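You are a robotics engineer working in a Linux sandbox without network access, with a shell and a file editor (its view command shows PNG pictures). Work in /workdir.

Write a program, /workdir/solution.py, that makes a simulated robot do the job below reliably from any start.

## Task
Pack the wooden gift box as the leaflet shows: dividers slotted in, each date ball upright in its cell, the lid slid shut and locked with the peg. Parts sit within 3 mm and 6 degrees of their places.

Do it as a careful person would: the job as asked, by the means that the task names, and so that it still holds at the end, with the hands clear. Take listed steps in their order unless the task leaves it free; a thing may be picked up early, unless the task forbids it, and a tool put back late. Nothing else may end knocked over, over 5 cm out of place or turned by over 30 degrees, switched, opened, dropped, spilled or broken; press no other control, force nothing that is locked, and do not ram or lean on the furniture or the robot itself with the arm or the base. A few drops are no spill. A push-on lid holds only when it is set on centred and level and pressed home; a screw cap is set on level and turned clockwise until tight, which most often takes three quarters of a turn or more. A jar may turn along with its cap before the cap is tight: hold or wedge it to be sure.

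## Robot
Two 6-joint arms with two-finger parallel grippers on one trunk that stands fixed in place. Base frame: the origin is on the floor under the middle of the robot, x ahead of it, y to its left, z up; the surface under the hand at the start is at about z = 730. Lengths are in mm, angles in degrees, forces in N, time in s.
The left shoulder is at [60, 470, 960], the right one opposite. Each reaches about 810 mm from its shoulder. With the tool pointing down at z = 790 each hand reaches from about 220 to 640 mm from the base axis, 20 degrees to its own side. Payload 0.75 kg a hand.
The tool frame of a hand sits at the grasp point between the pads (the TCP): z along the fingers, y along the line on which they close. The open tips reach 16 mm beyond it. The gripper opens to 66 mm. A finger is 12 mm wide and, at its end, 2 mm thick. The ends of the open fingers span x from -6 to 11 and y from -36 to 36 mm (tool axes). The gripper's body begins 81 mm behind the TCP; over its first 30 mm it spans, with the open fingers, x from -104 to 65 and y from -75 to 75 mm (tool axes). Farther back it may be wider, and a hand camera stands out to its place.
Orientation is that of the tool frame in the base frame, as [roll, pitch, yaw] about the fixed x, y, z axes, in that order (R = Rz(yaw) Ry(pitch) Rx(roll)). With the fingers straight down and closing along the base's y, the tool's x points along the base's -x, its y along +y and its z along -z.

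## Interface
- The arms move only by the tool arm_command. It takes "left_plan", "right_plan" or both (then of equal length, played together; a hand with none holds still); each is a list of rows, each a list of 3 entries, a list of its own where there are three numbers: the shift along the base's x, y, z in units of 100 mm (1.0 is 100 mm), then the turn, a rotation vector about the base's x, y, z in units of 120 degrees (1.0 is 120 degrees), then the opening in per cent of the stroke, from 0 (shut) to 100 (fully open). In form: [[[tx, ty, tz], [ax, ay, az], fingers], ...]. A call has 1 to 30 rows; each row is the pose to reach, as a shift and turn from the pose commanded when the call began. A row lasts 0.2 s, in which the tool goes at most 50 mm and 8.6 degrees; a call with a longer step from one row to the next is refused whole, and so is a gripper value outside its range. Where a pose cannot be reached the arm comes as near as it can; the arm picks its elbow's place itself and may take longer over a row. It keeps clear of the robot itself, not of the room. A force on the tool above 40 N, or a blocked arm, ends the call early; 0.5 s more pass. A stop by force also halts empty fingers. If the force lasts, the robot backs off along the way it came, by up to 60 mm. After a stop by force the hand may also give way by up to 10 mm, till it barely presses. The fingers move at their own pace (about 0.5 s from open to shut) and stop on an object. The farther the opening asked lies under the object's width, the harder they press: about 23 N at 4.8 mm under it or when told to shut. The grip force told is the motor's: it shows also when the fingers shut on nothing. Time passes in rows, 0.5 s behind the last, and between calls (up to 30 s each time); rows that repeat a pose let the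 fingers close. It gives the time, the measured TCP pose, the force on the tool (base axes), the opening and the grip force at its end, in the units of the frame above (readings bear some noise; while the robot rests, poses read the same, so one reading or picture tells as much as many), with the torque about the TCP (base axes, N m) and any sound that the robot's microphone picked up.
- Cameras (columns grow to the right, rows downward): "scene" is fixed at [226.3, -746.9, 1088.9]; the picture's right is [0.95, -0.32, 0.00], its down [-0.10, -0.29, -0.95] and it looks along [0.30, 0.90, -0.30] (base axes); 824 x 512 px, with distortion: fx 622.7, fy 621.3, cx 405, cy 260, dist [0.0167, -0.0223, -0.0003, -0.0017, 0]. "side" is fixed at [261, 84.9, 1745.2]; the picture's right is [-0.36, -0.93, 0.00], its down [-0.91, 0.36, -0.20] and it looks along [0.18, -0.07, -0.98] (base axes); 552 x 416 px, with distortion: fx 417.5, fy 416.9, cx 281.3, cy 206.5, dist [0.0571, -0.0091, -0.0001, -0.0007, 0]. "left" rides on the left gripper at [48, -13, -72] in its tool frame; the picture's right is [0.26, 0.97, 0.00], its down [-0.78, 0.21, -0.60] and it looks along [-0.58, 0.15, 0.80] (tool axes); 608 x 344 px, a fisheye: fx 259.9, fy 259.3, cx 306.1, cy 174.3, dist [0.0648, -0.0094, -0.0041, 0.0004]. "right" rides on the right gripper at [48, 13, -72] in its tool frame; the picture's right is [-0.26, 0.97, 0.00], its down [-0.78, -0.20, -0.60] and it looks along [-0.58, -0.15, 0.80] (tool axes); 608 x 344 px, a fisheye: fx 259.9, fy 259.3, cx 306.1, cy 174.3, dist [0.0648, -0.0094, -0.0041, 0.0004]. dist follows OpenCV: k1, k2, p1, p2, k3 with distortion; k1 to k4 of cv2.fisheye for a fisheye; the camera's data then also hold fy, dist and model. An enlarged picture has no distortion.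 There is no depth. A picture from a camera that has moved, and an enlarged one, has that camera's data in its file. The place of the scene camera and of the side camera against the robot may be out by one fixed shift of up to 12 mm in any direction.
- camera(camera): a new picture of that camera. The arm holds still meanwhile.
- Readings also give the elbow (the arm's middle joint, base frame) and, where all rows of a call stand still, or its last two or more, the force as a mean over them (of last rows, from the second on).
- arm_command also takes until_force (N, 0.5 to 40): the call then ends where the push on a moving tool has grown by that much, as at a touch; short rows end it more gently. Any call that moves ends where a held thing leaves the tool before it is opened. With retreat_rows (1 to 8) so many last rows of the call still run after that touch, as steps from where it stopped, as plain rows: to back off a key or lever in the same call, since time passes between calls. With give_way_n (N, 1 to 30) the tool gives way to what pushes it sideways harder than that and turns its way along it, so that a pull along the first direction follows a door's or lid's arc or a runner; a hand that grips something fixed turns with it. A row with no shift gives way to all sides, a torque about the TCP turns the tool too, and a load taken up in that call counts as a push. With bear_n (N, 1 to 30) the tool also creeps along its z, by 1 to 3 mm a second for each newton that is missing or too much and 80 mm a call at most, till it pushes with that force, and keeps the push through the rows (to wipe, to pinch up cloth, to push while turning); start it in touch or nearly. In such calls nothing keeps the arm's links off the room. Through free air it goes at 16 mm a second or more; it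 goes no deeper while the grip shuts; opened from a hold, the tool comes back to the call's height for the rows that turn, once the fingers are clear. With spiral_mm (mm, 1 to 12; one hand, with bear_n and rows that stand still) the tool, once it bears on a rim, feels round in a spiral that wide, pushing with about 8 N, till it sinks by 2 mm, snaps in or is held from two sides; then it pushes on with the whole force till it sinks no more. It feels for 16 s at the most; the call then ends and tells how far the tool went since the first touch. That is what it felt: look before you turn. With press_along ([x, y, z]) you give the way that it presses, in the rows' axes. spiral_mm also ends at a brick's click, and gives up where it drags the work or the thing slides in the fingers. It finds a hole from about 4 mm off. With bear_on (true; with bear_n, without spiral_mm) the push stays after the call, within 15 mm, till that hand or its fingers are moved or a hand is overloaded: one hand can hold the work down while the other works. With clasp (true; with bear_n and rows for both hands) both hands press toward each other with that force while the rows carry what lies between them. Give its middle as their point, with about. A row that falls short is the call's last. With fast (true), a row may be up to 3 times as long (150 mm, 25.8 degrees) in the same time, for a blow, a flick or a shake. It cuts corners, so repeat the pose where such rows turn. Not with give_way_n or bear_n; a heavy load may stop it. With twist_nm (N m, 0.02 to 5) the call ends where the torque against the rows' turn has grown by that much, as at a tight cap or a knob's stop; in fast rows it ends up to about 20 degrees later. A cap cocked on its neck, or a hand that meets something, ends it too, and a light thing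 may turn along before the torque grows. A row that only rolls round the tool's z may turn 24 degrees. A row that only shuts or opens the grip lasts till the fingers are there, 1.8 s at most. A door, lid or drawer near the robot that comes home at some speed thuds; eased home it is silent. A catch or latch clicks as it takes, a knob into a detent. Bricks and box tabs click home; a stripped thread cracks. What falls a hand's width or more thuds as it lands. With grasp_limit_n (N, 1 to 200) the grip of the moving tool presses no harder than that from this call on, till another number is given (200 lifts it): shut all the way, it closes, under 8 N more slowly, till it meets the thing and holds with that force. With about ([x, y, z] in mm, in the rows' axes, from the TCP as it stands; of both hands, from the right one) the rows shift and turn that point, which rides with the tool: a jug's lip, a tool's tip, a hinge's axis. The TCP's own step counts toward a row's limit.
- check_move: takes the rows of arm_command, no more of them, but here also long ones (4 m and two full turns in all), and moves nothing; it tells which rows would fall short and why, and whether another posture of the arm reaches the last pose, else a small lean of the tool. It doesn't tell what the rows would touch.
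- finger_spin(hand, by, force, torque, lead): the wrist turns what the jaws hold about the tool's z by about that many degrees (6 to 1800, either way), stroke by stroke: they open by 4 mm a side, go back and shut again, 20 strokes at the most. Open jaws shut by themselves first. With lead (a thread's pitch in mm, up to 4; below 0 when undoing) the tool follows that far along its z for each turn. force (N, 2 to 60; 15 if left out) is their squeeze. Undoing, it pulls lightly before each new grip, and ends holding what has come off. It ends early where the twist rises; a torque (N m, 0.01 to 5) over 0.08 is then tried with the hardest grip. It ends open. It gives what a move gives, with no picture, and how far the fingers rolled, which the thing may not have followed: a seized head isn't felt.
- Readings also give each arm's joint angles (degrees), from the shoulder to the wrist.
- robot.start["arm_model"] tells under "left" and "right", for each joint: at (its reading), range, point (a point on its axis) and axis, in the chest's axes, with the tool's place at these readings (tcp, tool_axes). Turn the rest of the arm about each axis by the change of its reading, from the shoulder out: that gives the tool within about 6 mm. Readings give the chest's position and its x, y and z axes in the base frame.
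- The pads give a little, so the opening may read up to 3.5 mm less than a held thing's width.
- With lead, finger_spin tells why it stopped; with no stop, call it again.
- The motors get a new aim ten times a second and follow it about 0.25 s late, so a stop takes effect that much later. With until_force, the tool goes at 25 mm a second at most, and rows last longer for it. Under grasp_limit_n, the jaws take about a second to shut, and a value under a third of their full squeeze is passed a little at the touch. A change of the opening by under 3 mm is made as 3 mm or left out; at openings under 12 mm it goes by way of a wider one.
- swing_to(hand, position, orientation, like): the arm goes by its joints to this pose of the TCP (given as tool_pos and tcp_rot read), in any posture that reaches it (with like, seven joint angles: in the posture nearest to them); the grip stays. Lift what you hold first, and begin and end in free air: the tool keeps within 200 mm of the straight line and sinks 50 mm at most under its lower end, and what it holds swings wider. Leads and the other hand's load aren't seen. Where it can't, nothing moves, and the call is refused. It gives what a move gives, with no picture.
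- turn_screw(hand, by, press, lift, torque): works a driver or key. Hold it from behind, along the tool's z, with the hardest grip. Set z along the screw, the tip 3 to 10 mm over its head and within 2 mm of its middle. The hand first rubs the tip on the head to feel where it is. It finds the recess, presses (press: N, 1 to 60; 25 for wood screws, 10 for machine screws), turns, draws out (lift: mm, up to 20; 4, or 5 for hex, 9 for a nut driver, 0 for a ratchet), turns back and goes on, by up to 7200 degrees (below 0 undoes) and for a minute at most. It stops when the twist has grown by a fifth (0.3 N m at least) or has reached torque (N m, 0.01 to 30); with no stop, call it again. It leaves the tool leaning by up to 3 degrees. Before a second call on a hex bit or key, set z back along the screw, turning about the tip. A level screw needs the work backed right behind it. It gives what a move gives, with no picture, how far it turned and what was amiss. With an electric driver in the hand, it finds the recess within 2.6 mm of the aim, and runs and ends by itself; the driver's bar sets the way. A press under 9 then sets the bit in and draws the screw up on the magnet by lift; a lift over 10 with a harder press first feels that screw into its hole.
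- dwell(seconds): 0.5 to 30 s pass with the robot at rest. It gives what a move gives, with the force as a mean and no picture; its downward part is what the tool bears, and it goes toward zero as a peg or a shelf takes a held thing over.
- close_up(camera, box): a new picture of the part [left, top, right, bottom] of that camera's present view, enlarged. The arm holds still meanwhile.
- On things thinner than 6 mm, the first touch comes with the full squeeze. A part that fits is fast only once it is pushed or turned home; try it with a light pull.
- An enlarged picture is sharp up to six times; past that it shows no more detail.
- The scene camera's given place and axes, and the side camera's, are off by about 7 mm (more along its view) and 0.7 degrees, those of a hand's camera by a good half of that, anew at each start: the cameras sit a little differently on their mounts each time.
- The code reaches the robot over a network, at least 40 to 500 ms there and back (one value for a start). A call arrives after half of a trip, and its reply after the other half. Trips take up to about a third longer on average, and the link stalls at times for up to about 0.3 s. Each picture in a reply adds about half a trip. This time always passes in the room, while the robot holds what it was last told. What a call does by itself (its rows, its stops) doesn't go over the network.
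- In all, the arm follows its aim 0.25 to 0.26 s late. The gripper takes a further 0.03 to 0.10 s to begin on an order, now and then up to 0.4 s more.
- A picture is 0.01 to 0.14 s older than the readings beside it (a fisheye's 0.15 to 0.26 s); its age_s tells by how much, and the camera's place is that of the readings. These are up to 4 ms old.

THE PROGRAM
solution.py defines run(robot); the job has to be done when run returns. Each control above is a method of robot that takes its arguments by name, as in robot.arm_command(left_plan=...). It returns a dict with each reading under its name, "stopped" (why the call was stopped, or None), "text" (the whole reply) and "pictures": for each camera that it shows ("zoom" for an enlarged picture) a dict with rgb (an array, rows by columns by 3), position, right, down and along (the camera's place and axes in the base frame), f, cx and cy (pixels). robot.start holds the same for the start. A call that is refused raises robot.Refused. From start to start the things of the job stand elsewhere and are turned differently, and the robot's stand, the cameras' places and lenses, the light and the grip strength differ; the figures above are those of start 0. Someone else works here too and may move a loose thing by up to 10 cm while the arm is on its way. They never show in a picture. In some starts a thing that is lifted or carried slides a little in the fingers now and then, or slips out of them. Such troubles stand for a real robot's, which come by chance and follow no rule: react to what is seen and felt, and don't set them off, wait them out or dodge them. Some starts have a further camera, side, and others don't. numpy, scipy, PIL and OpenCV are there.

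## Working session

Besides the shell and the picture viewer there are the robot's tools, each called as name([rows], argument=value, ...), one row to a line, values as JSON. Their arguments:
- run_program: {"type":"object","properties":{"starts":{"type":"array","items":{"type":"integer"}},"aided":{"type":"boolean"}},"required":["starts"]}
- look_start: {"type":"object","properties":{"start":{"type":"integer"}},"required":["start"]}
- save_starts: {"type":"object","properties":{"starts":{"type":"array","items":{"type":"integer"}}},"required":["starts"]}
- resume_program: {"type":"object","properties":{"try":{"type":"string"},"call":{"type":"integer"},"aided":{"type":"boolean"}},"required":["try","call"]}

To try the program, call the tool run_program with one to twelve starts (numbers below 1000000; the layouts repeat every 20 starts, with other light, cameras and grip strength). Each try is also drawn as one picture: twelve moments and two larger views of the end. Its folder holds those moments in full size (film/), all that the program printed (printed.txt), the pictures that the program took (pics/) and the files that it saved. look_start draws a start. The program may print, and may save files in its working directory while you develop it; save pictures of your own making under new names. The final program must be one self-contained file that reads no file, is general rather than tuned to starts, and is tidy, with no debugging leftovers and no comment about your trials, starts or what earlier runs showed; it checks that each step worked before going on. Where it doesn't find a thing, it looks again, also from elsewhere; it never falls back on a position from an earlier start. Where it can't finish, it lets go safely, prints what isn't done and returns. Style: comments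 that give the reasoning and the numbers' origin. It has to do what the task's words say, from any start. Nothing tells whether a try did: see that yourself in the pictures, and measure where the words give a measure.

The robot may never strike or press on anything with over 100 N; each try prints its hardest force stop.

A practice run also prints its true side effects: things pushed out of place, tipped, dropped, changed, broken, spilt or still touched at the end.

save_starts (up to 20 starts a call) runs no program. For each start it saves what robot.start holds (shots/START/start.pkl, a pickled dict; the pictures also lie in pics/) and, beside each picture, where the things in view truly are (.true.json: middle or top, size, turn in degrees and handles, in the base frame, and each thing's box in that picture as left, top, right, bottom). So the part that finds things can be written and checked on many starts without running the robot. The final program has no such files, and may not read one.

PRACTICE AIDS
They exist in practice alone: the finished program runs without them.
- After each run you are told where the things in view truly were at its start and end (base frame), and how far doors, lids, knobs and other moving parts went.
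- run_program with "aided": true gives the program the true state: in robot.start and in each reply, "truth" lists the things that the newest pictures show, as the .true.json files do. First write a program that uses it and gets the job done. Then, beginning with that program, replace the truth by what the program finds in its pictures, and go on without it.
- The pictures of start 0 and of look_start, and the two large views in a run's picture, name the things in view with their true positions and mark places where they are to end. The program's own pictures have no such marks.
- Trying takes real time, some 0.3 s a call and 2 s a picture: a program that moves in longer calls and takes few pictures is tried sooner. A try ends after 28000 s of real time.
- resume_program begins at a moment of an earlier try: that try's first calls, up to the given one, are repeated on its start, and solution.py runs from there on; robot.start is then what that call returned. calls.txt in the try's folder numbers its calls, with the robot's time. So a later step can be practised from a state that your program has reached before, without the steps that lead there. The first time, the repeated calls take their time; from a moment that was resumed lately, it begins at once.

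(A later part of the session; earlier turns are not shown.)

```bash
cd /workdir && wc -l src/*.py && cat src/a_base.py src/b_view.py
```

```text
   78 src/a_base.py
  319 src/b_view.py
  153 src/c_shapes.py
  247 src/d_arm.py
  131 src/e_find.py
  755 src/f_job.py
   13 src/z_run.py
 1696 total
import itertools
from functools import partial

import cv2
import numpy as np
from scipy.ndimage import gaussian_filter1d
from scipy.optimize import least_squares
from scipy.spatial.transform import Rotation

inv = np.linalg.inv
norm = np.linalg.norm


class Trouble(Exception):
    """A step can't go on as planned."""


# ---------------------------------------------------------------- poses (4 x 4, mm and degrees)

def shift(x=0.0, y=0.0, z=0.0):
    pose = np.eye(4)
    pose[:3, 3] = x, y, z
    return pose


def turn(x=0.0, y=0.0, z=0.0):
    """The pose that turns by the rotation vector (x, y, z)."""
    pose = np.eye(4)
    pose[:3, :3] = cv2.Rodrigues(np.radians([x, y, z]))[0]
    return pose


def step_pose(six):
    return shift(*six[:3]) @ turn(*six[3:])


def rotvec(pose):
    return Rotation.from_matrix(pose[:3, :3]).as_rotvec(degrees=True)


def gap(goal, now):
    """Shift and turn, in the axes of the frame that both are given in, that take now to goal."""
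    return np.r_[goal[:3, 3] - now[:3, 3], rotvec(goal[:3, :3] @ now[:3, :3].T)]


def moved(pose, six):
    """The inverse of gap: pose shifted, and turned about its own origin, in its parent's axes."""
    new = turn(*six[3:]) @ pose
    new[:3, 3] = pose[:3, 3] + six[:3]
    return new


def line(start, goal, pace, turning):
    """Poses along the straight way to goal, at most pace mm and turning degrees apart."""
    six = gap(goal, start)
    count = int(np.ceil(max(1, norm(six[:3]) / pace, norm(six[3:]) / turning)))
    return [moved(start, six * k / count) for k in range(1, count + 1)]


def put(pose, points):
    return np.asarray(points, float) @ pose[:3, :3].T + pose[:3, 3]


def heading(pose):
    return np.degrees(np.arctan2(pose[1, 0], pose[0, 0]))


def lean(pose):
    return np.degrees(np.arccos(np.clip(pose[2, 2], -1, 1)))


def upright(pose, z=None):
    """The level pose with the same place and heading, at height z if that is given."""
    return shift(pose[0, 3], pose[1, 3], pose[2, 3] if z is None else z) @ turn(z=heading(pose))


def unit(vectors):
    return vectors / np.maximum(norm(vectors, axis=-1, keepdims=True), 1e-9)


# ---------------------------------------------------------------- pictures

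class View:
    """A picture with its lens. pose is the camera's place as the robot reads it."""

    def __init__(self, picture):
        self.rgb = picture["rgb"]
        self.height, self.width = self.rgb.shape[:2]
        self.focal = np.array([picture["f"], picture.get("fy", picture["f"])])
        self.fisheye = picture.get("model") == "fisheye"
        # A fisheye's centre counts from the corner of the first pixel, not from its middle.
        self.centre = np.array([picture["cx"], picture["cy"]]) - 0.5 * self.fisheye
        self.dist = np.asarray(picture.get("dist", np.zeros(5)), float)
        self.pose = shift(*picture["position"])
        axes = np.array([picture["right"], picture["down"], picture["along"]]).T
        self.pose[:3, :3] = Rotation.from_matrix(axes).as_matrix()
        smooth = cv2.GaussianBlur(self.rgb.astype(np.float32), (0, 0), 0.6)
        self.colour = smooth + 8  # the 8 keeps the noise of dark pixels out of the ratios
        # All wood is reddish; the robot and the fisheye's corners are broad, dark and grey.
        smooth = cv2.GaussianBlur(smooth, (0, 0), 1.2)
        grey = (smooth[..., 0] < 1.25 * smooth[..., 2] + 4) & (smooth.max(2) < 90)
        grey = cv2.morphologyEx(grey.astype(np.uint8), cv2.MORPH_OPEN, np.ones((7, 7), np.uint8))
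        self.blind = cv2.dilate(grey, np.ones((7, 7), np.uint8))
        self.hands = []  # (shape, pose) of the fingers that may stand in the way

    def pixels(self, points):
        """Where points, given in the camera's frame, fall in the picture."""
        k = self.dist
        if self.fisheye:
            radius = np.maximum(np.hypot(points[..., 0], points[..., 1]), 1e-9)
            angle = np.arctan2(radius, points[..., 2])
            a2 = np.minimum(angle, 1.5) ** 2
            bent = angle * (1 + a2 * (k[0] + a2 * (k[1] + a2 * (k[2] + a2 * k[3]))))
            return points[..., :2] * (bent / radius)[..., None] * self.focal + self.centre
        x, y = np.moveaxis(points[..., :2] / np.maximum(points[..., 2:], 1e-3), -1, 0)
        r2 = np.minimum(x * x + y * y, 2.0)
        gain = 1 + r2 * (k[0] + r2 * k[1])
        flat = np.stack([x * gain + 2 * k[2] * x * y + k[3] * (r2 + 2 * x * x),
                         y * gain + 2 * k[3] * x * y + k[2] * (r2 + 2 * y * y)], -1)
        return flat * self.focal + self.centre

    def rays(self, pixels):
        """Unit rays in the camera's frame through the pixels."""
        pixels = np.asarray(pixels, float)
        flat = (pixels - self.centre) / self.focal
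        for _ in range(8):
            if self.fisheye:
                angle = norm(flat, axis=-1, keepdims=True)
                rays = np.concatenate([flat * np.sinc(angle / np.pi), np.cos(angle)], -1)
            else:
                rays = unit(np.concatenate([flat, np.ones_like(flat[..., :1])], -1))
            flat = flat + (pixels - self.pixels(rays)) / self.focal
        return rays

    def sample(self, image, pixels):
        """Bilinear look-up at an (n, m, 2) array of pixels."""
        return cv2.remap(image, pixels.astype(np.float32), None, cv2.INTER_LINEAR,
                         borderMode=cv2.BORDER_REPLICATE)

    def usable(self, pixels):
        """Which pixels lie in the picture and not on the robot."""
        col, row = np.moveaxis(np.rint(np.clip(pixels, -9, 1e4)).astype(int), -1, 0)
        inside = (col > 1) & (row > 1) & (col < self.width - 2) & (row < self.height - 2)
        return inside & (self.blind[row * inside, col * inside] == 0)

    def map(self, z, middle, half, step=1.0):
        """The picture laid on the level plane at z: colours, usable cells, and the cells' places."""
        ticks = np.arange(-half, half + 0.1, step)
        places = np.stack(np.meshgrid(middle[0] + ticks, middle[1] + ticks, [z], indexing="ij"), -1)[:, :, 0]
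        pixels = self.pixels(put(inv(self.pose), places))
        return self.sample(self.colour, pixels), self.usable(pixels), places

    def on_plane(self, pixels, z):
        """Where the rays through the pixels meet the level plane at z."""
        rays = self.rays(pixels) @ self.pose[:3, :3].T
        return self.pose[:3, 3] + rays * (z - self.pose[2, 3]) / np.minimum(rays[..., 2:], -1e-3)

    def fit(self, shape, prior, doubt, others=(), enough=0.75):
        """The pose of a shape near prior; doubt: the prior's standard errors in its own axes."""
        back = inv(self.pose)
        others = [(other, back @ place) for other, place in list(others) + self.hands]
        fit = fit_shape(self, shape, back @ prior, doubt, others, enough)
        fit.pose = self.pose @ fit.pose
        return fit

    def locate(self, shape, guess, doubt, others=(), wider=3.0):
        """The pose of a thing that should be near guess. A poor fit is tried again more widely."""
        fit = self.fit(shape, guess, doubt, others)
        if fit.share < shape.least + 0.22:
            wide = self.fit(shape, guess, np.multiply(wider, doubt), others)
            if wide.share > fit.share + 0.1 and wide.count > fit.count:
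                fit = wide
        if not shape.shown_by(fit):
            raise Trouble(f"the {shape.name} isn't seen where it should be")
        return fit.pose


# Rough colours of the materials; only their ratios count. ANY stands for a look that isn't known.
# PALE is birch that faces up inside the box, where it gets more light than the sides do.
WALNUT, BIRCH, PALE, FELT, TABLE, GOLD, BRASS, COCONUT, PISTACHIO, COCOA, ANY = range(11)
COLOURS = np.log(np.array([(92, 48, 32), (150, 114, 74), (225, 175, 118), (160, 122, 45), (165, 112, 72),
                           (190, 145, 55), (125, 82, 20), (185, 167, 150), (100, 108, 48),
                           (60, 34, 24), (1, 1, 1)]) + 8.0)
# Shading moves all three channels alike by about 0.2; grain and tint move each by about 0.06.
SCATTER = inv(0.2 ** 2 * np.ones((3, 3)) + 0.06 ** 2 * np.eye(3))


class Shape:
    """A thing as blocks (x range, y range, z range, material) in its own frame, before a ground.

    It counts as seen where the share least of its expected edge points is found, and fewest of them.
    """

    def __init__(self, name, blocks, ground=TABLE, spacing=3.0, least=0.5, fewest=30):
        self.name, self.least, self.fewest = name, least, fewest
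        spans = np.sort(np.array([block[:3] for block in blocks], float), axis=2)
        self.low, self.high = spans[..., 0], spans[..., 1]
        self.material = np.array([block[3] for block in blocks] + [ground])
        points, along = [], []
        for span, material in zip(spans, self.material):
            for axis in range(3 if material != ANY else 0):
                count = int(np.ceil(np.ptp(span[axis]) / spacing))
                ticks = span[axis, 0] + np.ptp(span[axis]) * (np.arange(count) + 0.5) / count
                ranges = [ticks if other == axis else span[other] for other in range(3)]
                points += list(itertools.product(*ranges))
                along += [np.eye(3)[axis]] * (4 * count)
        self.points, self.along = np.array(points), np.array(along)

    def shown_by(self, fit):
        return fit.share >= self.least and fit.count >= self.fewest

    def cast(self, eye, rays):
        """The material that each ray from eye meets first, and how far off (own frame)."""
        rays = np.where(np.abs(rays) < 1e-9, 1e-9, rays).astype(np.float32)
        enter, leave = 0.0, np.inf
        for axis in range(3):
            a = (self.low[:, axis] - eye[axis]).astype(np.float32) / rays[:, axis, None]
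            b = (self.high[:, axis] - eye[axis]).astype(np.float32) / rays[:, axis, None]
            enter, leave = np.maximum(enter, np.minimum(a, b)), np.minimum(leave, np.maximum(a, b))
        reach = np.c_[np.where(enter < leave, enter, np.inf), np.full(len(rays), 1e5)]
        return self.material[reach.argmin(1)], reach.min(1)

    def edges(self, view, pose, others=()):
        """Points of the edges that part two materials in the view.

        Gives the points, their pixels, the normals there and the colour step along each normal.
        others holds (shape, pose) of things around; all poses are in the camera's frame.
        """
        keep = view.usable(view.pixels(put(pose, self.points)))
        points, along = self.points[keep], self.along[keep]
        eye = inv(pose)[:3, 3]
        rays, distance = unit(points - eye), norm(points - eye, axis=1)
        across = unit(np.cross(rays, along))
        # Rays just beside an edge, and 1.5 pixels off, tell what is seen on its two sides.
        beside = np.vstack([unit(rays + across * k / view.focal[0]) for k in (0.3, -0.3, 1.5, -1.5)])
        material, reach = self.cast(eye, beside)
        for shape, place in others:
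            link = inv(place) @ pose
            theirs, their_reach = shape.cast(inv(place)[:3, 3], beside @ link[:3, :3].T)
            material = np.where(their_reach < reach, theirs, material)
            reach = np.minimum(reach, their_reach)
        plus, minus, far_plus, far_minus = material.reshape(4, -1)
        keep = (plus != minus) & (plus == far_plus) & (minus == far_minus)
        keep &= (plus != ANY) & (minus != ANY) & (reach.reshape(4, -1)[:2].min(0) > distance - 2)
        keep &= np.abs((rays * along).sum(1)) < 0.97
        points, along, across = points[keep], along[keep], across[keep]
        pixels = view.pixels(put(pose, points))
        normals = unit(view.pixels(put(pose, points + 0.1 * along)) - pixels)[:, ::-1] * (1, -1)
        aside = view.pixels(put(pose, points + 0.1 * across)) - pixels
        normals *= np.sign((normals * aside).sum(1))[:, None]
        return points, pixels, normals, COLOURS[plus[keep]] - COLOURS[minus[keep]]


class Round(Shape):
    """A turned thing of one material: convex parts, each given as (height, radius) circles."""

    def __init__(self, name, parts, material, ground=BIRCH, least=0.5):
        blocks = [((-r, r), (-r, r), (part[0][0], part[-1][0]), ANY)
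                  for part in parts for r in [max(radius for _, radius in part)]]
        super().__init__(name, blocks, ground, least=least, fewest=9)
        self.own, self.ground = material, ground
        angles = np.radians(np.arange(0, 360, 4))
        self.parts = [np.array([(r * np.cos(a), r * np.sin(a), z) for z, r in part for a in angles])
                      for part in parts]

    def edges(self, view, pose, others=()):
        """As for blocks, but the edges are the outline, which changes with the view."""
        rims, outlines = [], []
        for part in self.parts:
            flat = put(pose, part)
            flat = flat[:, :2] / np.maximum(flat[:, 2:], 1)
            corners = part[cv2.convexHull(flat.astype(np.float32), returnPoints=False)[:, 0]]
            corners = np.vstack([corners, corners[:1]])
            outline = view.pixels(put(pose, corners))
            run = np.r_[0, np.cumsum(norm(np.diff(outline, axis=0), axis=1))]
            ticks = np.linspace(0, run[-1], 70, endpoint=False)
            rims.append(np.array([np.interp(ticks, run, c) for c in corners.T]).T)
            outlines.append(outline.astype(np.float32))
        points = np.vstack(rims)
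        pixels = view.pixels(put(pose, points)).reshape(len(rims), -1, 2)
        normals = unit(np.roll(pixels, -1, 1) - np.roll(pixels, 1, 1))[..., ::-1] * (1, -1)
        pixels, normals = pixels.reshape(-1, 2), normals.reshape(-1, 2)
        beyond = pixels + 1.5 * normals
        keep = view.usable(pixels)
        for outline in outlines:
            keep &= np.array([cv2.pointPolygonTest(outline, tuple(p), False) < 0 for p in beyond.tolist()])
        behind, reach = np.full(len(points), self.ground), np.full(len(points), 1e5)
        for shape, place in others:
            theirs, their_reach = shape.cast(inv(place)[:3, 3], view.rays(beyond) @ place[:3, :3])
            behind, reach = np.where(their_reach < reach, theirs, behind), np.minimum(reach, their_reach)
        keep &= (behind != ANY) & (reach > norm(put(pose, points), axis=1) - 2)
        return points[keep], pixels[keep], normals[keep], COLOURS[behind[keep]] - COLOURS[self.own]


def edge_profiles(view, pixels, normals, steps, reach):
    """How well the colour step at each half pixel along each normal matches the expected one."""
    ticks = np.arange(-2 * reach - 2, 2 * reach + 3) / 2
    lines = pixels[:, None] + normals[:, None] * ticks[:, None]
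    tangents = (normals[:, ::-1] * (1, -1))[:, None]
    colour = sum(view.sample(view.colour, lines + k * tangents) for k in (-1.2, 0, 1.2)) / 3
    # Ratios are the same under any exposure or tint. A logarithm would draw a blurred edge toward
    # its dark side, so the short profiles that place an edge are divided by their mean instead.
    colour = colour / colour.mean(1, keepdims=True) if reach < 5 else np.log(colour)
    weights = steps @ SCATTER
    level = np.einsum("nmc,nc->nm", colour, weights / (weights * steps).sum(1, keepdims=True))
    return (level[:, 4:] - level[:, :-4]) * view.usable(lines[:, 2:-2])


def pixel_slopes(view, pose, points, pixels, normals):
    """Pixels that each edge point moves along its normal for a mm or degree of the pose."""
    return np.array([((view.pixels(put(pose @ step_pose(0.01 * e), points)) - pixels)
                      * normals).sum(1) / 0.01 for e in np.eye(6)]).T


class Fit:
    """A fitted pose; share: the part of the expected edges found; spread: its standard errors."""

    def __init__(self, pose, share=0.0, count=0, spread=np.full(6, np.inf)):
        self.pose, self.share, self.count, self.spread = pose, share, count, spread


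def better(*fits):
    """The fit that finds the most edges while missing the fewest."""
    return max(fits, key=lambda fit: fit.count * fit.share)


def search_pose(view, shape, pose, doubt, others, rng):
    """Cross-entropy search for the pose that lays the most edges on matching colour steps."""
    points, pixels, normals, steps = shape.edges(view, pose, others)
    if len(points) < 12:
        return pose
    pick = rng.permutation(len(points))[:400]
    points, pixels, normals, steps = points[pick], pixels[pick], normals[pick], steps[pick]
    slopes = pixel_slopes(view, pose, points, pixels, normals)
    reach = int(np.clip(3 * np.median(norm(slopes * doubt, axis=1)), 5, 70))
    match = np.tanh(2.5 * np.maximum(edge_profiles(view, pixels, normals, steps, reach) - 0.08, 0))
    match[:, [0, -1]] = 0
    mean, root = np.zeros(6), np.diag(doubt)
    for _ in range(14):
        blur = np.clip(0.35 * np.median(norm(slopes @ root, axis=1)), 0.5, 8)
        soft = gaussian_filter1d(match, 2 * blur, axis=1, mode="constant") * np.sqrt(blur)
        tries = mean + rng.standard_normal((700, 6)) @ root.T
        index = np.clip(np.rint(2 * (tries @ slopes.T + reach)).astype(int), 0, 4 * reach)
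        score = soft[np.arange(len(points)), index].mean(1) - 0.002 * ((tries / doubt) ** 2).sum(1)
        best = tries[np.argsort(-score)[:45]]
        spread = 0.75 * np.cov(best.T) + 0.25 * root @ root.T
        mean, root = best.mean(0), np.linalg.cholesky(spread + 1e-12 * np.eye(6))
    return pose @ step_pose(mean)


def edge_offsets(view, pixels, normals, steps, reach):
    """Sub-pixel offset of the matching step near each edge point, and whether there is one."""
    match = edge_profiles(view, pixels, normals, steps, reach)
    ticks = np.arange(-2 * reach, 2 * reach + 1) / 2
    peak = (match * np.exp(-(ticks / reach) ** 2))[:, 1:-1].argmax(1) + 1
    rows = np.arange(len(match))
    for _ in range(2):
        peak = np.clip(peak + np.sign(match[rows, peak + 1] - match[rows, peak]).clip(0)
                       - np.sign(match[rows, peak - 1] - match[rows, peak]).clip(0),
                       1, len(ticks) - 2).astype(int)
    left, top, right = (match[rows, peak + k] for k in (-1, 0, 1))
    fine = 0.25 * (left - right) / np.minimum(left - 2 * top + right, -1e-6)
    return ticks[peak] + np.clip(fine, -0.5, 0.5), (top > 0.14) & (top >= np.maximum(left, right))


def polish_pose(view, shape, pose, prior, doubt, others):
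    """Robust least squares on the sub-pixel edges, held loosely to the prior pose."""
    for reach in (4, 3, 2):
        points, pixels, normals, steps = shape.edges(view, pose, others)
        if len(points) < 12:
            return Fit(pose)
        offsets, found = edge_offsets(view, pixels, normals, steps, reach)
        slopes = pixel_slopes(view, pose, points, pixels, normals)
        link = inv(pose) @ prior
        back, six = np.r_[link[:3, 3], rotvec(link)], np.zeros(6)
        for _ in range(6):
            # Neighbouring edge points err alike, so each counts as if it were good to 1 pixel.
            weights = found / (1 + ((offsets - slopes @ six) / (0.25 * reach)) ** 2)
            normal = slopes.T @ (slopes * weights[:, None]) + np.diag(doubt ** -2.0)
            six = np.linalg.solve(normal, slopes.T @ (weights * offsets) + back / doubt ** 2)
        pose = pose @ step_pose(six)
    good = found & (np.abs(offsets - slopes @ six) < 1.0)
    return Fit(pose, good.mean(), int(good.sum()), np.sqrt(np.diag(inv(normal))))


def fit_shape(view, shape, prior, doubt, others=(), enough=0.7):
    """Search, then polish, with new random tries until enough of the edges are found."""
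    doubt = np.array(doubt, float)
    best = Fit(prior)
    for seed in range(4):
        rng = np.random.default_rng(seed)
        pose = search_pose(view, shape, prior, doubt, others, rng)
        pose = search_pose(view, shape, pose, 0.35 * doubt, others, rng)
        best = better(best, polish_pose(view, shape, pose, prior, doubt, others))
        if best.share >= enough:
            break
    return best
```

```bash
cd /workdir && cat src/c_shapes.py src/d_arm.py
```

```text
# ---------------------------------------------------------------- the things

# The box's frame lies on the table under the middle of the inside: x toward the far wall, y toward
# the low wall that the lid comes in over. Sizes are measured in hand camera pictures.
INSIDE_X, INSIDE_Y = 82.0, 91.0
FLOOR_Z, LINER_Z, SILL_Z, RIM_Z = 6.0, 30.0, 46.0, 55.0
SLOT_X, SLOT_Y = 26.5, 29.5


def box_blocks():
    """The empty box as it looks: its rounded edges show about 0.7 mm lower than the faces lie."""
    x, y, liner, slot = 81.7, 90.8, 3.6, 1.9
    blocks = [((-91, 91), (-99.9, 105.1), (0, 5), WALNUT),
              ((liner - x, x - liner), (liner - y, y - liner), (5, 5.9), FELT),
              ((-91, 91), (-99.9, -y), (0, 54.2), WALNUT),
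              ((-91, 91), (y, 105.1), (0, 45.3), WALNUT)]
    for s in (-1, 1):
        blocks += [((s * x, s * 91), (-99.9, 89.5), (0, 54.2), WALNUT),
                   ((s * 86, s * 91), (89.5, 105.1), (0, 49.2), WALNUT)]
        for span in ((-x, -SLOT_X - slot), (slot - SLOT_X, SLOT_X - slot), (SLOT_X + slot, x)):
            blocks.append((span, (s * (y - liner), s * y), (5.9, 29.3), BIRCH))
        for span in ((-y, -SLOT_Y - slot), (slot - SLOT_Y, SLOT_Y - slot), (SLOT_Y + slot, y)):
            blocks.append(((s * (x - liner), s * x), span, (5.9, 29.3), BIRCH))
    return blocks


def pale_tops(blocks):
    """Pale skins for the tops of liners and dividers: the clearest lines in a packed box."""
    return [(xs, ys, (min(max(zs), 29.6), min(max(zs), 29.6) + 0.05), PALE) for xs, ys, zs, material in blocks
            if material == BIRCH and max(zs) > LINER_Z - 1]


class FingerOutline:
    """The three straight edges of each finger's outline as its own camera sees them (tool frame).

    The numbers come from fitting these edges in pictures at several openings.
    """

    def __init__(self, opening):
        lines = [((9.1, 1.3, 16), (15.2, 15.3, -15), 24), ((9.1, 0.1, 16), (-0.8, 0.1, 16), 10),
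                 ((-0.8, 0.1, 16), (-7.8, 2.0, -4), 24)]
        points, along, inside = [], [], []
        for side, (start, end, count) in itertools.product((-1, 1), lines):
            start, end, middle = (np.array([start, end, (4, 3, 0)]) + (0, opening / 2, 0)) * (1, side, 1)
            points += list(start + np.outer(np.linspace(0.1, 0.92, count), end - start))
            along += [unit(end - start)] * count
            inside += [middle] * count
        self.points, self.along, self.inside = np.array(points), np.array(along), np.array(inside)

    def edges(self, view, pose, others=()):
        pixels = view.pixels(put(pose, self.points))
        ahead = view.pixels(put(pose, self.points + 0.1 * self.along))
        normals = unit(ahead - pixels)[:, ::-1] * (1, -1)
        outward = pixels - view.pixels(put(pose, self.inside))
        normals *= np.sign((normals * outward).sum(1))[:, None]
        step = COLOURS[TABLE] - np.log([53.0, 53.0, 54.0])  # wood against the fingers' grey
        return self.points, pixels, normals, np.tile(step, (len(pixels), 1))


def hand_shape(opening):
    """The fingers as stacks of blocks, 1 mm larger than their outline: what they may hide."""
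    sections = [(10.3 + 0.2 * back, 2.3 + 0.45 * back, (14 - back, 18 - back)) for back in range(1, 32, 4)]
    sections += [(15.5, 24, (-30, -15)), (22, 24, (-81, -30))]
    return Shape("hand", [((max(0.35 * zs[0] - 7.6, -25), front),
                           (side * (opening / 2 - 0.7), side * (opening / 2 + thick)), zs, ANY)
                          for side in (-1, 1) for front, thick, zs in sections])


# A divider's frame lies in the middle of its lower edge, x along it.
DIVIDER_HEIGHT = 24.0


def divider_blocks(long):
    """A 3 mm board with two 4 mm notches: from the top in a long one, from below in a short one."""
    half, notch, solid = (90.5, SLOT_Y, (0, 12)) if long else (81.5, SLOT_X, (12, 24))
    spans = (-half, -notch - 2), (2 - notch, notch - 2), (notch + 2, half)
    return ([(span, (-1.5, 1.5), (0, 24), BIRCH) for span in spans]
            + [((x - 2, x + 2), (-1.5, 1.5), solid, BIRCH) for x in (-notch, notch)])


def divider_shape(long):
    return Shape("long divider" if long else "short divider", divider_blocks(long), WALNUT, spacing=1.5)


# A ball's frame lies under the middle of its paper cup, a peg's at its tip.
BALL_MIDDLE, BALL_RADIUS, CUP_RIM = 17.0, 15.9, 14.5
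PEG_NECK, PEG_TOP = 26.0, 40.0


NAMES = {COCONUT: "coconut ball", PISTACHIO: "pistachio ball", COCOA: "cocoa ball"}


class Ball(Round):
    """A date ball in its paper cup."""

    def __init__(self, flavour):
        dome = [(BALL_MIDDLE + BALL_RADIUS * np.sin(a), BALL_RADIUS * np.cos(a))
                for a in np.radians(np.arange(-30, 90, 6))]
        super().__init__(NAMES[flavour], [[(0, 11.5), (CUP_RIM, 17.2)], dome], flavour, least=0.33)

    def cast(self, eye, rays):
        """It hides what a sphere of 18.5 mm round its middle would."""
        middle = np.array([0, 0, 15.5]) - eye
        nearest = rays @ middle
        inside = 18.5 ** 2 - middle @ middle + nearest ** 2
        hit = (inside > 0) & (nearest > 0)
        return np.where(hit, ANY, self.ground), np.where(hit, nearest - np.sqrt(np.abs(inside)), 1e5)


def peg_shape(sunk):
    """The brass peg, standing that deep in a hole."""
    head = [(PEG_NECK, 4), (PEG_NECK + 2, 7), (PEG_TOP - 2, 7), (PEG_TOP, 5)]
    return Round("peg", [head, [(sunk, 2.4), (PEG_NECK, 2.4)]][:1 + (sunk < PEG_NECK)], BRASS)


# The lid's frame is the box's, when the lid is shut.
PANE_TOP, BAR_TOP, BAR_Y, NOSE_Y = 49.0, 60.0, 98.0, -94.0
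HOLE = shift(-53.3, BAR_Y, BAR_TOP)


BAR = (-81, 81), (91, 105), (SILL_Z, BAR_TOP)


def gold_line(width):
    """The line round the lid's window in twelve blocks; width(middle, across) gives each its width."""
    blocks = []
    for side, part in itertools.product((-1, 1), (-1, 0, 1)):
        for middle, across, length in (((76 * side, 50 * part, PANE_TOP), np.array([1, 0, 0]), 50),
                                       ((47 * part, 80.5 * side, PANE_TOP), np.array([0, 1, 0]), 47)):
            size = width(middle, across) * across + length * across[[1, 0, 2]] + (0, 0, 0.05)
            blocks.append((*zip(middle - size / 2, middle + size / 2), GOLD))
    return blocks


class Lid(Shape):
    """The lid is clear and shows by its gold line. Its handle, a walnut bar, only hides things."""

    def __init__(self):
        super().__init__("lid", [(*BAR, ANY)], WALNUT, least=0.45, fewest=18)

    def edges(self, view, pose, others=()):
        def width(middle, across):
            """The line is 2.4 mm wide; the picture's blur, of about 4 pixels, adds in quadrature."""
            here, aside, ahead = view.pixels(put(pose, [middle, middle + across, middle + across[[1, 0, 2]]]))
            pixels_per_mm = abs(np.linalg.det([unit(ahead - here), aside - here]))
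            return np.hypot(2.4, 4 / max(pixels_per_mm, 0.5))

        return Shape(self.name, [(*BAR, ANY)] + gold_line(width), WALNUT).edges(view, pose, others)


LID = Lid()


# ---------------------------------------------------------------- the arms

DOWN = turn(y=180)  # the tool with its fingers straight down, closing along y
STROKE = 66.0
JOINTS = [0, 1, 3, 4, 5, 6]  # the third of the seven readings belongs to no joint


def aim(x, y, z, yaw=0.0, tilt=0.0, roll=0.0):
    """A tool pose: the camera looks along yaw, and tilt swings the fingertips that way."""
    return shift(x, y, z) @ turn(z=yaw) @ turn(y=-tilt) @ turn(x=roll) @ DOWN


class Chain:
    """An arm's kinematics, from the model that the robot gives."""

    def __init__(self, start, side):
        model = start["arm_model"][side]
        chest = shift(*start["chest position"])
        self.rest = np.array(model["at"])[JOINTS]
        self.range = np.array(model["range"])[JOINTS]
        self.points = put(chest, model["point"])[JOINTS]
        self.axes = unit(np.array(model["axis"])[JOINTS])
        self.tool = chest @ shift(*model["tcp"])
        self.tool[:3, :3] = Rotation.from_matrix(np.array(model["tool_axes"]).T).as_matrix()

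    def forward(self, angles):
        """The tool's pose and its Jacobian (mm and degrees for each degree of a joint)."""
        pose, axes, points = np.eye(4), [], []
        for axis, point, angle in zip(self.axes, self.points, angles - self.rest):
            axes.append(pose[:3, :3] @ axis)
            points.append(put(pose, point))
            pose = pose @ shift(*point) @ turn(*(axis * angle)) @ shift(*-point)
        pose = pose @ self.tool
        return pose, np.c_[np.radians(np.cross(axes, pose[:3, 3] - np.array(points))), axes].T

    def inverse(self, goal, angles):
        """Joint angles for the pose, from a guess; None where the arm is too short."""
        angles = np.array(angles, float)
        for _ in range(40):
            pose, jacobian = self.forward(angles)
            error = gap(goal, pose)
            if np.abs(error).max() < 1e-3:
                return angles
            change = np.linalg.solve(jacobian.T @ jacobian + 1e-4 * np.eye(6), jacobian.T @ error)
            angles += change * min(1, 12 / np.abs(change).max())
        return None


class Arm:
    """One arm, steered joint by joint.

    Two faults of the joints are made up for. Their readings are off by some degrees: offset, found
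    from pictures of the box. And each stops short of its command by a lag that depends on the way
    it came: bias and play, learnt from every free move.
    """

    def __init__(self, robot, side):
        self.robot, self.side = robot, side
        self.sign = 1 if side == "left" else -1
        self.chain = Chain(robot.start, side)
        self.offset = np.zeros(6)
        self.play = np.array([0.11, 0.8, 0.35, 0.2, 0.15, 0.15])  # half the dead band, degrees
        self.bias = np.array([0, -1.1, -0.45, 0, 0, 0])  # its middle: shoulder and elbow sag
        self.asked = STROKE  # the opening that goes with every row
        self.load = self.held = self.source = None  # what it holds, its pose in the hand, whence
        self.read(robot.start)
        self.command = self.pose
        self.whole = View(robot.start["pictures"][side])
        self.eye = inv(self.pose) @ self.whole.pose

    @property
    def pose(self):
        return self.chain.forward(self.angles + self.offset)[0]

    def read(self, reply):
        self.reply = reply
        told = shift(*reply[self.side + "_tool_pos"])
        told[:3, :3] = Rotation.from_euler("xyz", reply[self.side + "_tcp_rot"], degrees=True).as_matrix()
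        # The pose is told more finely than the joint angles are.
        coarse = np.array(reply[self.side + "_joint angles"])[JOINTS]
        fine = self.chain.inverse(told, coarse)
        self.angles = coarse if fine is None else fine
        self.opening = reply[self.side + "_opening"]

    def solve(self, goal, guess=None):
        """Joint readings that put the tool at goal; None if that leaves no room for the lag."""
        guess = self.angles if guess is None else guess
        angles = self.chain.inverse(goal, guess + self.offset)
        if angles is None:
            return None
        angles = angles - self.offset
        low, high = self.chain.range.T
        # A nearly straight elbow (under 15 degrees) answers small moves with large swings.
        return angles if (angles > low + 3).all() and (angles < high - 2).all() and angles[2] > 15 else None

    def reaches(self, goal):
        """Whether the arm gets there with 12 mm to spare, both farther out and nearer in."""
        spare = 12 * unit(goal[:3, 3] - self.chain.points[1])
        # The wrist, 200 mm behind the tool, never gets 600 mm from the shoulder: a quick first test.
        if norm(put(goal, (0, 0, -200)) - self.chain.points[1]) > 600:
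            return False
        # A nearly straight wrist (under 15 degrees) has to spin the forearm for small moves.
        postures = (self.solve(shift(*by) @ goal) for by in (spare, -spare))
        return all(angles is not None and angles[4] > 15 for angles in postures)

    def swing(self, goal):
        """Go to a pose given outright; after that the commanded pose is known exactly."""
        reply = self.robot.swing_to(
            hand=self.side, position=goal[:3, 3].tolist(), like=self.reply[self.side + "_joint angles"],
            orientation=Rotation.from_matrix(goal[:3, :3]).as_euler("xyz", degrees=True).tolist())
        self.command = goal
        self.read(reply)

    def send(self, poses, **options):
        """Command the poses, one a row; steps near a row's limit (50 mm, 8.6 degrees) are split."""
        poses = [part for step in zip([self.command] + poses, poses) for part in line(*step, 45, 8)]
        for first in range(0, len(poses), 30):
            batch = poses[first:first + 30]
            gaps = [gap(pose, self.command) for pose in batch]
            rows = [[(g[:3] / 100).tolist(), (g[3:] / 120).tolist(), 100 * self.asked / STROKE]
                    for g in gaps]
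            self.read(self.robot.arm_command(**{self.side + "_plan": rows}, **options))
            self.command = batch[-1]
            why = self.reply["stopped"]
            # The thinnest load, a divider, reads 1.7 mm or more.
            if self.load and (self.opening < 0.8 or "left the tool" in (why or "")):
                why, self.load = f"the {self.load.name} has slipped out", None
            if why:
                # Good enough to get clear by; the next swing makes the command known again.
                self.command = self.chain.forward(self.angles + self.bias)[0]
                raise Trouble(f"the {self.side} arm was stopped: {why}")

    def follow(self, path, free=True):
        """Run through rows of joint angles, each joint's command led by its lag."""
        rows, lead, last = [], np.zeros(6), self.angles
        for angles in path:
            # Moves under a quarter of an encoder step (0.09 degrees) aren't worth setting off.
            moving = np.abs(angles - last) > 0.02
            lead = np.where(moving, np.sign(angles - last), lead)
            last = np.where(moving, angles, last)
            rows.append(angles + self.bias + lead * self.play)
        # Once the arm has caught up, the command goes back to mid-band, where it doesn't creep.
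        before, pulled = self.angles, rows[-1]
        rows += [pulled, pulled, path[-1] + self.bias]
        self.send([self.chain.forward(row)[0] for row in rows])
        if free:
            # A joint that ran shows its lag; one that stuck only shows that its lag is larger.
            miss = pulled - self.angles - self.bias - lead * self.play
            ran = lead * (self.angles - before) > 0.1
            miss = np.clip(miss * (ran | (miss * lead > 0)) * np.abs(lead), -0.6, 0.6)
            self.bias += 0.45 * miss
            self.play = np.clip(self.play + 0.15 * miss * lead, 0.08, 1.5)

    def move(self, *goals, pace=30.0, free=True):
        """Go along straight lines through the goals, pace mm or 5 degrees a row at most."""
        path = [self.angles]
        for start, goal in zip((self.pose,) + goals, goals):
            for pose in line(start, goal, pace, 5):
                path.append(self.solve(pose, path[-1]))
                if path[-1] is None:
                    raise Trouble(f"the {self.side} arm doesn't reach {goal[:3, 3].round()}")
        self.follow(path[1:], free)

    def settle(self, goal, within=0.5, height=1.0, tries=5):
        """Trim the pose till it is that near to goal, sideways and in height.

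        Shoulder and elbow move in jerks of about 1 mm. While the height is right they stay put
        and the wrist trims the place, at the cost of a few tenths of a degree of lean.
        """
        for _ in range(tries):
            pose, jacobian = self.chain.forward(self.angles + self.offset)
            error = gap(goal, pose)
            if norm(error[:2]) < within and abs(error[2]) < height and abs(error[5]) < 0.5 * within:
                return
            weights = np.array([1, 1, 0.3, 0.5, 0.5, 2])
            joints = [0, 3, 4, 5]
            trim = np.zeros(6)
            trim[joints] = np.linalg.lstsq(jacobian[:, joints] * weights[:, None], error * weights, None)[0]
            left = error - jacobian @ trim
            if abs(left[2]) < height and norm(left[3:]) < 0.8 and norm(trim) < 3:
                self.follow([self.angles + trim])
            else:
                self.move(goal)

    def grip(self, opening, **options):
        self.asked = opening
        self.send([self.command] * 3, **options)

    def release(self, opening):
        self.load = None
        self.grip(opening)

    def carry(self, *goals, **options):
        """Move so that the load, not the tool, goes through the goals."""
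        self.move(*(goal @ inv(self.held) for goal in goals), **options)

    def rise(self, by):
        self.move(shift(z=by) @ self.pose, pace=15)

    def look(self, at=None, size=344):
        """A picture from the hand camera, or size pixels square of it round a point, enlarged."""
        camera = self.pose @ self.eye
        if at is None:
            view = View(self.robot.camera(camera=self.side)["pictures"][self.side])
        else:
            corner = np.clip(self.whole.pixels(put(inv(camera), at)) - size / 2, 0,
                             (self.whole.width - size, self.whole.height - size)).astype(int)
            part = corner.tolist() + (corner + size).tolist()
            view = View(self.robot.close_up(camera=self.side, box=part)["pictures"]["zoom"])
        view.pose = camera
        view.hands = [(hand_shape(self.opening), self.pose)]
        return view

    def calibrate_eye(self):
        """Find the camera's true place on the hand from the outline of the open fingers."""
        view = self.look(put(self.pose, (0, 0, 12)), 240)  # the part that holds both tips
        view.blind[:] = 0
        fit = view.fit(FingerOutline(self.opening), self.pose, [3, 3, 4, 0.3, 0.3, 0.3])
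        if fit.share > 0.65:
            self.eye = inv(fit.pose) @ view.pose
        return fit.share > 0.65


def calibrate_joints(arms, sightings, place):
    """Set the joint offsets under which all sightings show one thing standing level on the table.

    A sighting holds the arm, its joint readings, and the fitted pose in the tool's frame with its
    standard errors. place is a guess of the thing's pose; the better one is returned.
    """
    def misfit(values):
        thing = place @ shift(*values[:2]) @ turn(z=values[2])
        offsets = values[3:].reshape(-1, 6)
        # The offsets are known to turn the tool by some degrees yet shift it only by some mm.
        rows = [(offsets / [1.5, 1, 1, 4, 4, 4]).ravel()]
        for arm, angles, seen, spread in sightings:
            tool = arm.chain.forward(angles + offsets[arms.index(arm)])[0]
            rows.append(gap(tool @ seen, thing) / (spread + [0.7, 0.7, 0.7, 0.2, 0.2, 0.2]))
            rows.append(gap(tool, arm.chain.forward(angles)[0])[:3] / 30)
        return np.concatenate(rows)

    first = np.concatenate([np.zeros(3)] + [arm.offset for arm in arms])
    values = least_squares(misfit, first, loss="soft_l1", ftol=1e-3).x
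    for arm, offset in zip(arms, values[3:].reshape(-1, 6)):
        arm.offset = offset
    return place @ shift(*values[:2]) @ turn(z=values[2])
```

```bash
cd /workdir && cat src/e_find.py
```

```text
# ---------------------------------------------------------------- finding things

TABLE_Z = 730.0
TRAY_Z = 740.0  # top of the tray and of the board


def find_box(view, shape, shut=False):
    """Look for the box anywhere in a view: by its felt, the one broad yellow patch, or by its lid."""
    if shut:
        return view.fit(shape, find_lid(view, (470, 30), [TABLE_Z + PANE_TOP]).pose, [2, 2, 2, 0.5, 0.5, 1])
    colour, usable, places = view.map(TABLE_Z + 15, (470, 30), 260, 2.0)
    red, green, blue = np.moveaxis(np.log(colour), -1, 0)
    yellow = 2 * green - red - blue
    # Felt lies about 0.6 above any of the woods in this measure, whatever the camera's tint.
    felt = usable & (yellow > np.median(yellow[usable]) + 0.3)
    felt = cv2.morphologyEx(felt.astype(np.uint8), cv2.MORPH_OPEN, np.ones((3, 3), np.uint8))
    felt = cv2.morphologyEx(felt, cv2.MORPH_CLOSE, np.ones((13, 13), np.uint8))
    # The felt is about 150 by 170 mm; what a finger hides counts neither for nor against a place.
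    score = cv2.blur(np.where(felt, 1.0, -1.0 * usable), (85, 75), borderType=cv2.BORDER_CONSTANT)
    x, y, _ = places[score >= score.max() - 0.02].mean(0)
    best = Fit(np.eye(4))
    for aside, angle in itertools.product((0, -20, 20), (0, -12, 12, -24, 24)):
        guess = shift(x, y + aside, TABLE_Z) @ turn(z=angle)
        best = better(best, view.fit(shape, guess, [12, 12, 10, 3.5, 3.5, 5]))
        if best.share > 0.78 and best.count > 250:
            break
    return best


def read_top_edge(view, pose):
    """From a pale line along pose's x: where its middle is, whether it is long, and whether gold."""
    ticks = np.arange(-140.0, 141)
    lines = np.stack(np.meshgrid(ticks, [0, -12, 12], [DIVIDER_HEIGHT - 0.5]), -1)[:, :, 0]
    pixels = view.pixels(put(inv(view.pose) @ pose, lines))
    top, one, other = np.log(view.sample(view.colour, pixels))
    # Birch is about 1 above walnut in the logarithm of green.
    pale = (np.clip(top - np.minimum(one, other), 0, 0.7)[:, 1] - 0.35) * view.usable(pixels[0])
    off = np.abs(ticks[95:-95, None] - ticks)
    scores = np.array([(off < 81.5) @ pale, ((off < 90.5) & (abs(off - SLOT_Y) > 2)) @ pale])
    long, index = np.unravel_index(scores.argmax(), scores.shape)
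    # The lid's gold line is as long and as wide, but 0.7 of its contrast is yellow; of birch's, 0.3.
    red, green, blue = np.median((top - (one + other) / 2)[off[index] < 75], axis=0)
    return ticks[95 + index], bool(long), 2 * green - red - blue > 0.5 * green


def fit_divider(view, guess):
    """(fit, whether it is a long one) of a divider that stands along guess's x, or None."""
    guess = view.fit(divider_shape(False), guess, [0.1, 3, 1, 1, 0.3, 1.5]).pose
    along, long, gold = read_top_edge(view, guess)
    fit = view.fit(divider_shape(long), guess @ shift(along), [2, 1, 2, 1, 0.5, 0.5], enough=0.85)
    return (fit, long) if fit.share > 0.65 and fit.count > 80 and not gold else None


def find_dividers(view, middle):
    """What fit_divider gives for the dividers that stand near middle."""
    colour, usable, places = view.map(TRAY_Z + DIVIDER_HEIGHT - 3, middle, 170)
    green = cv2.GaussianBlur(np.log(colour[..., 1]), (0, 0), 1.0)
    size = len(green)
    scores = []
    for angle in range(-30, 31, 2):
        # Turned so that a divider runs along a row, it is a pale ridge about 160 mm long.
        spin = cv2.getRotationMatrix2D((size // 2, size // 2), -angle, 1)
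        turned = cv2.warpAffine(green, spin, (size, size))
        valid = cv2.warpAffine(usable.astype(np.float32), spin, (size, size))
        ridge = turned - np.maximum(np.roll(turned, 10, 0), np.roll(turned, -10, 0))
        score = cv2.blur(np.clip(ridge, -0.1, 0.4) * valid, (171, 1))
        scores.append(cv2.warpAffine(score, spin, (size, size), flags=cv2.WARP_INVERSE_MAP))
    scores = np.array(scores)
    found = []
    while len(found) < 4 and scores.max() > 0.12:
        index, row, col = np.unravel_index(scores.argmax(), scores.shape)
        guess = shift(*places[row, col, :2], TRAY_Z) @ turn(z=90 + 2 * index - 30)
        found += filter(None, [fit_divider(view, guess)])
        local = np.abs(put(inv(guess), places))
        scores[:, (local[..., 0] < 170) & (local[..., 1] < 14)] = 0
    return found


def find_round(view, shape, height, radius, middle, half, others=()):
    """Fits of the round things of one kind that stand near middle, the best first.

    On the level plane through them they show as spots that differ from all their sides alike.
    """
    colour, usable, places = view.map(TRAY_Z + height, middle, half, 1.5)
    colour = cv2.GaussianBlur(np.log(colour), (0, 0), radius / 6)
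    step = COLOURS[shape.own] - COLOURS[BIRCH]
    misfits = []
    for angle in np.radians(np.arange(0, 360, 30)):
        by = np.rint(1.1 * radius * np.array([np.cos(angle), np.sin(angle)])).astype(int)
        error = colour - np.roll(colour, by, (0, 1)) - step
        misfits.append(np.minimum((error @ SCATTER * error).sum(2) / (step @ SCATTER @ step), 1))
    misfit = cv2.GaussianBlur(np.where(usable, np.mean(misfits, 0), 1), (0, 0), radius / 5)
    fits = []
    for _ in range(5):
        row, col = np.unravel_index(misfit.argmin(), misfit.shape)
        if misfit[row, col] > 0.6:
            break
        guess = shift(*places[row, col, :2], TRAY_Z)
        fit = view.fit(shape, guess, [4, 4, 1, 0.1, 0.1, 0.1], others, enough=0.6)
        if fit.share > 0.6 and fit.count > 20:
            fits.append(fit)
        misfit[norm(places - places[row, col], axis=2) < 2 * radius] = 1
    return fits


def find_lid(view, middle, heights):
    """Look for the lid near middle, from its gold line: a thin, bright, yellow rectangle."""
    best = Fit(np.eye(4))
    for height in heights:
        colour, usable, places = view.map(height, middle, 240, 1.5)
        red, green, blue = np.moveaxis(np.log(colour), -1, 0)
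        line = cv2.morphologyEx(2 * green - blue, cv2.MORPH_TOPHAT, np.ones((7, 7), np.uint8))
        line = cv2.GaussianBlur(np.clip(line * usable, 0, 1), (0, 0), 1.5)
        tries = []
        for angle in range(-42, 43, 3):
            corners = put(turn(z=angle), [(-76, -81, 0), (76, -81, 0), (76, 81, 0), (-76, 81, 0)])
            frame = cv2.polylines(np.zeros((161, 161), np.float32),
                                  [np.rint(80 + corners[:, 1::-1] / 1.5).astype(np.int32)], True, 1)
            score = cv2.filter2D(line, -1, frame, borderType=cv2.BORDER_CONSTANT)
            x, y, _ = places[np.unravel_index(score.argmax(), score.shape)]
            tries.append((score.max(), x, y, angle))
        _, x, y, angle = max(tries)
        guess = shift(x, y, height) @ turn(z=angle)
        for tip in (0, -5, -10):
            fit = view.fit(LID, guess @ turn(x=tip) @ shift(z=-PANE_TOP), [5, 5, 4, 2, 2, 2])
            best = better(best, fit)
            if best.share > 0.8 and best.count > 400:
                return best
    return best
```

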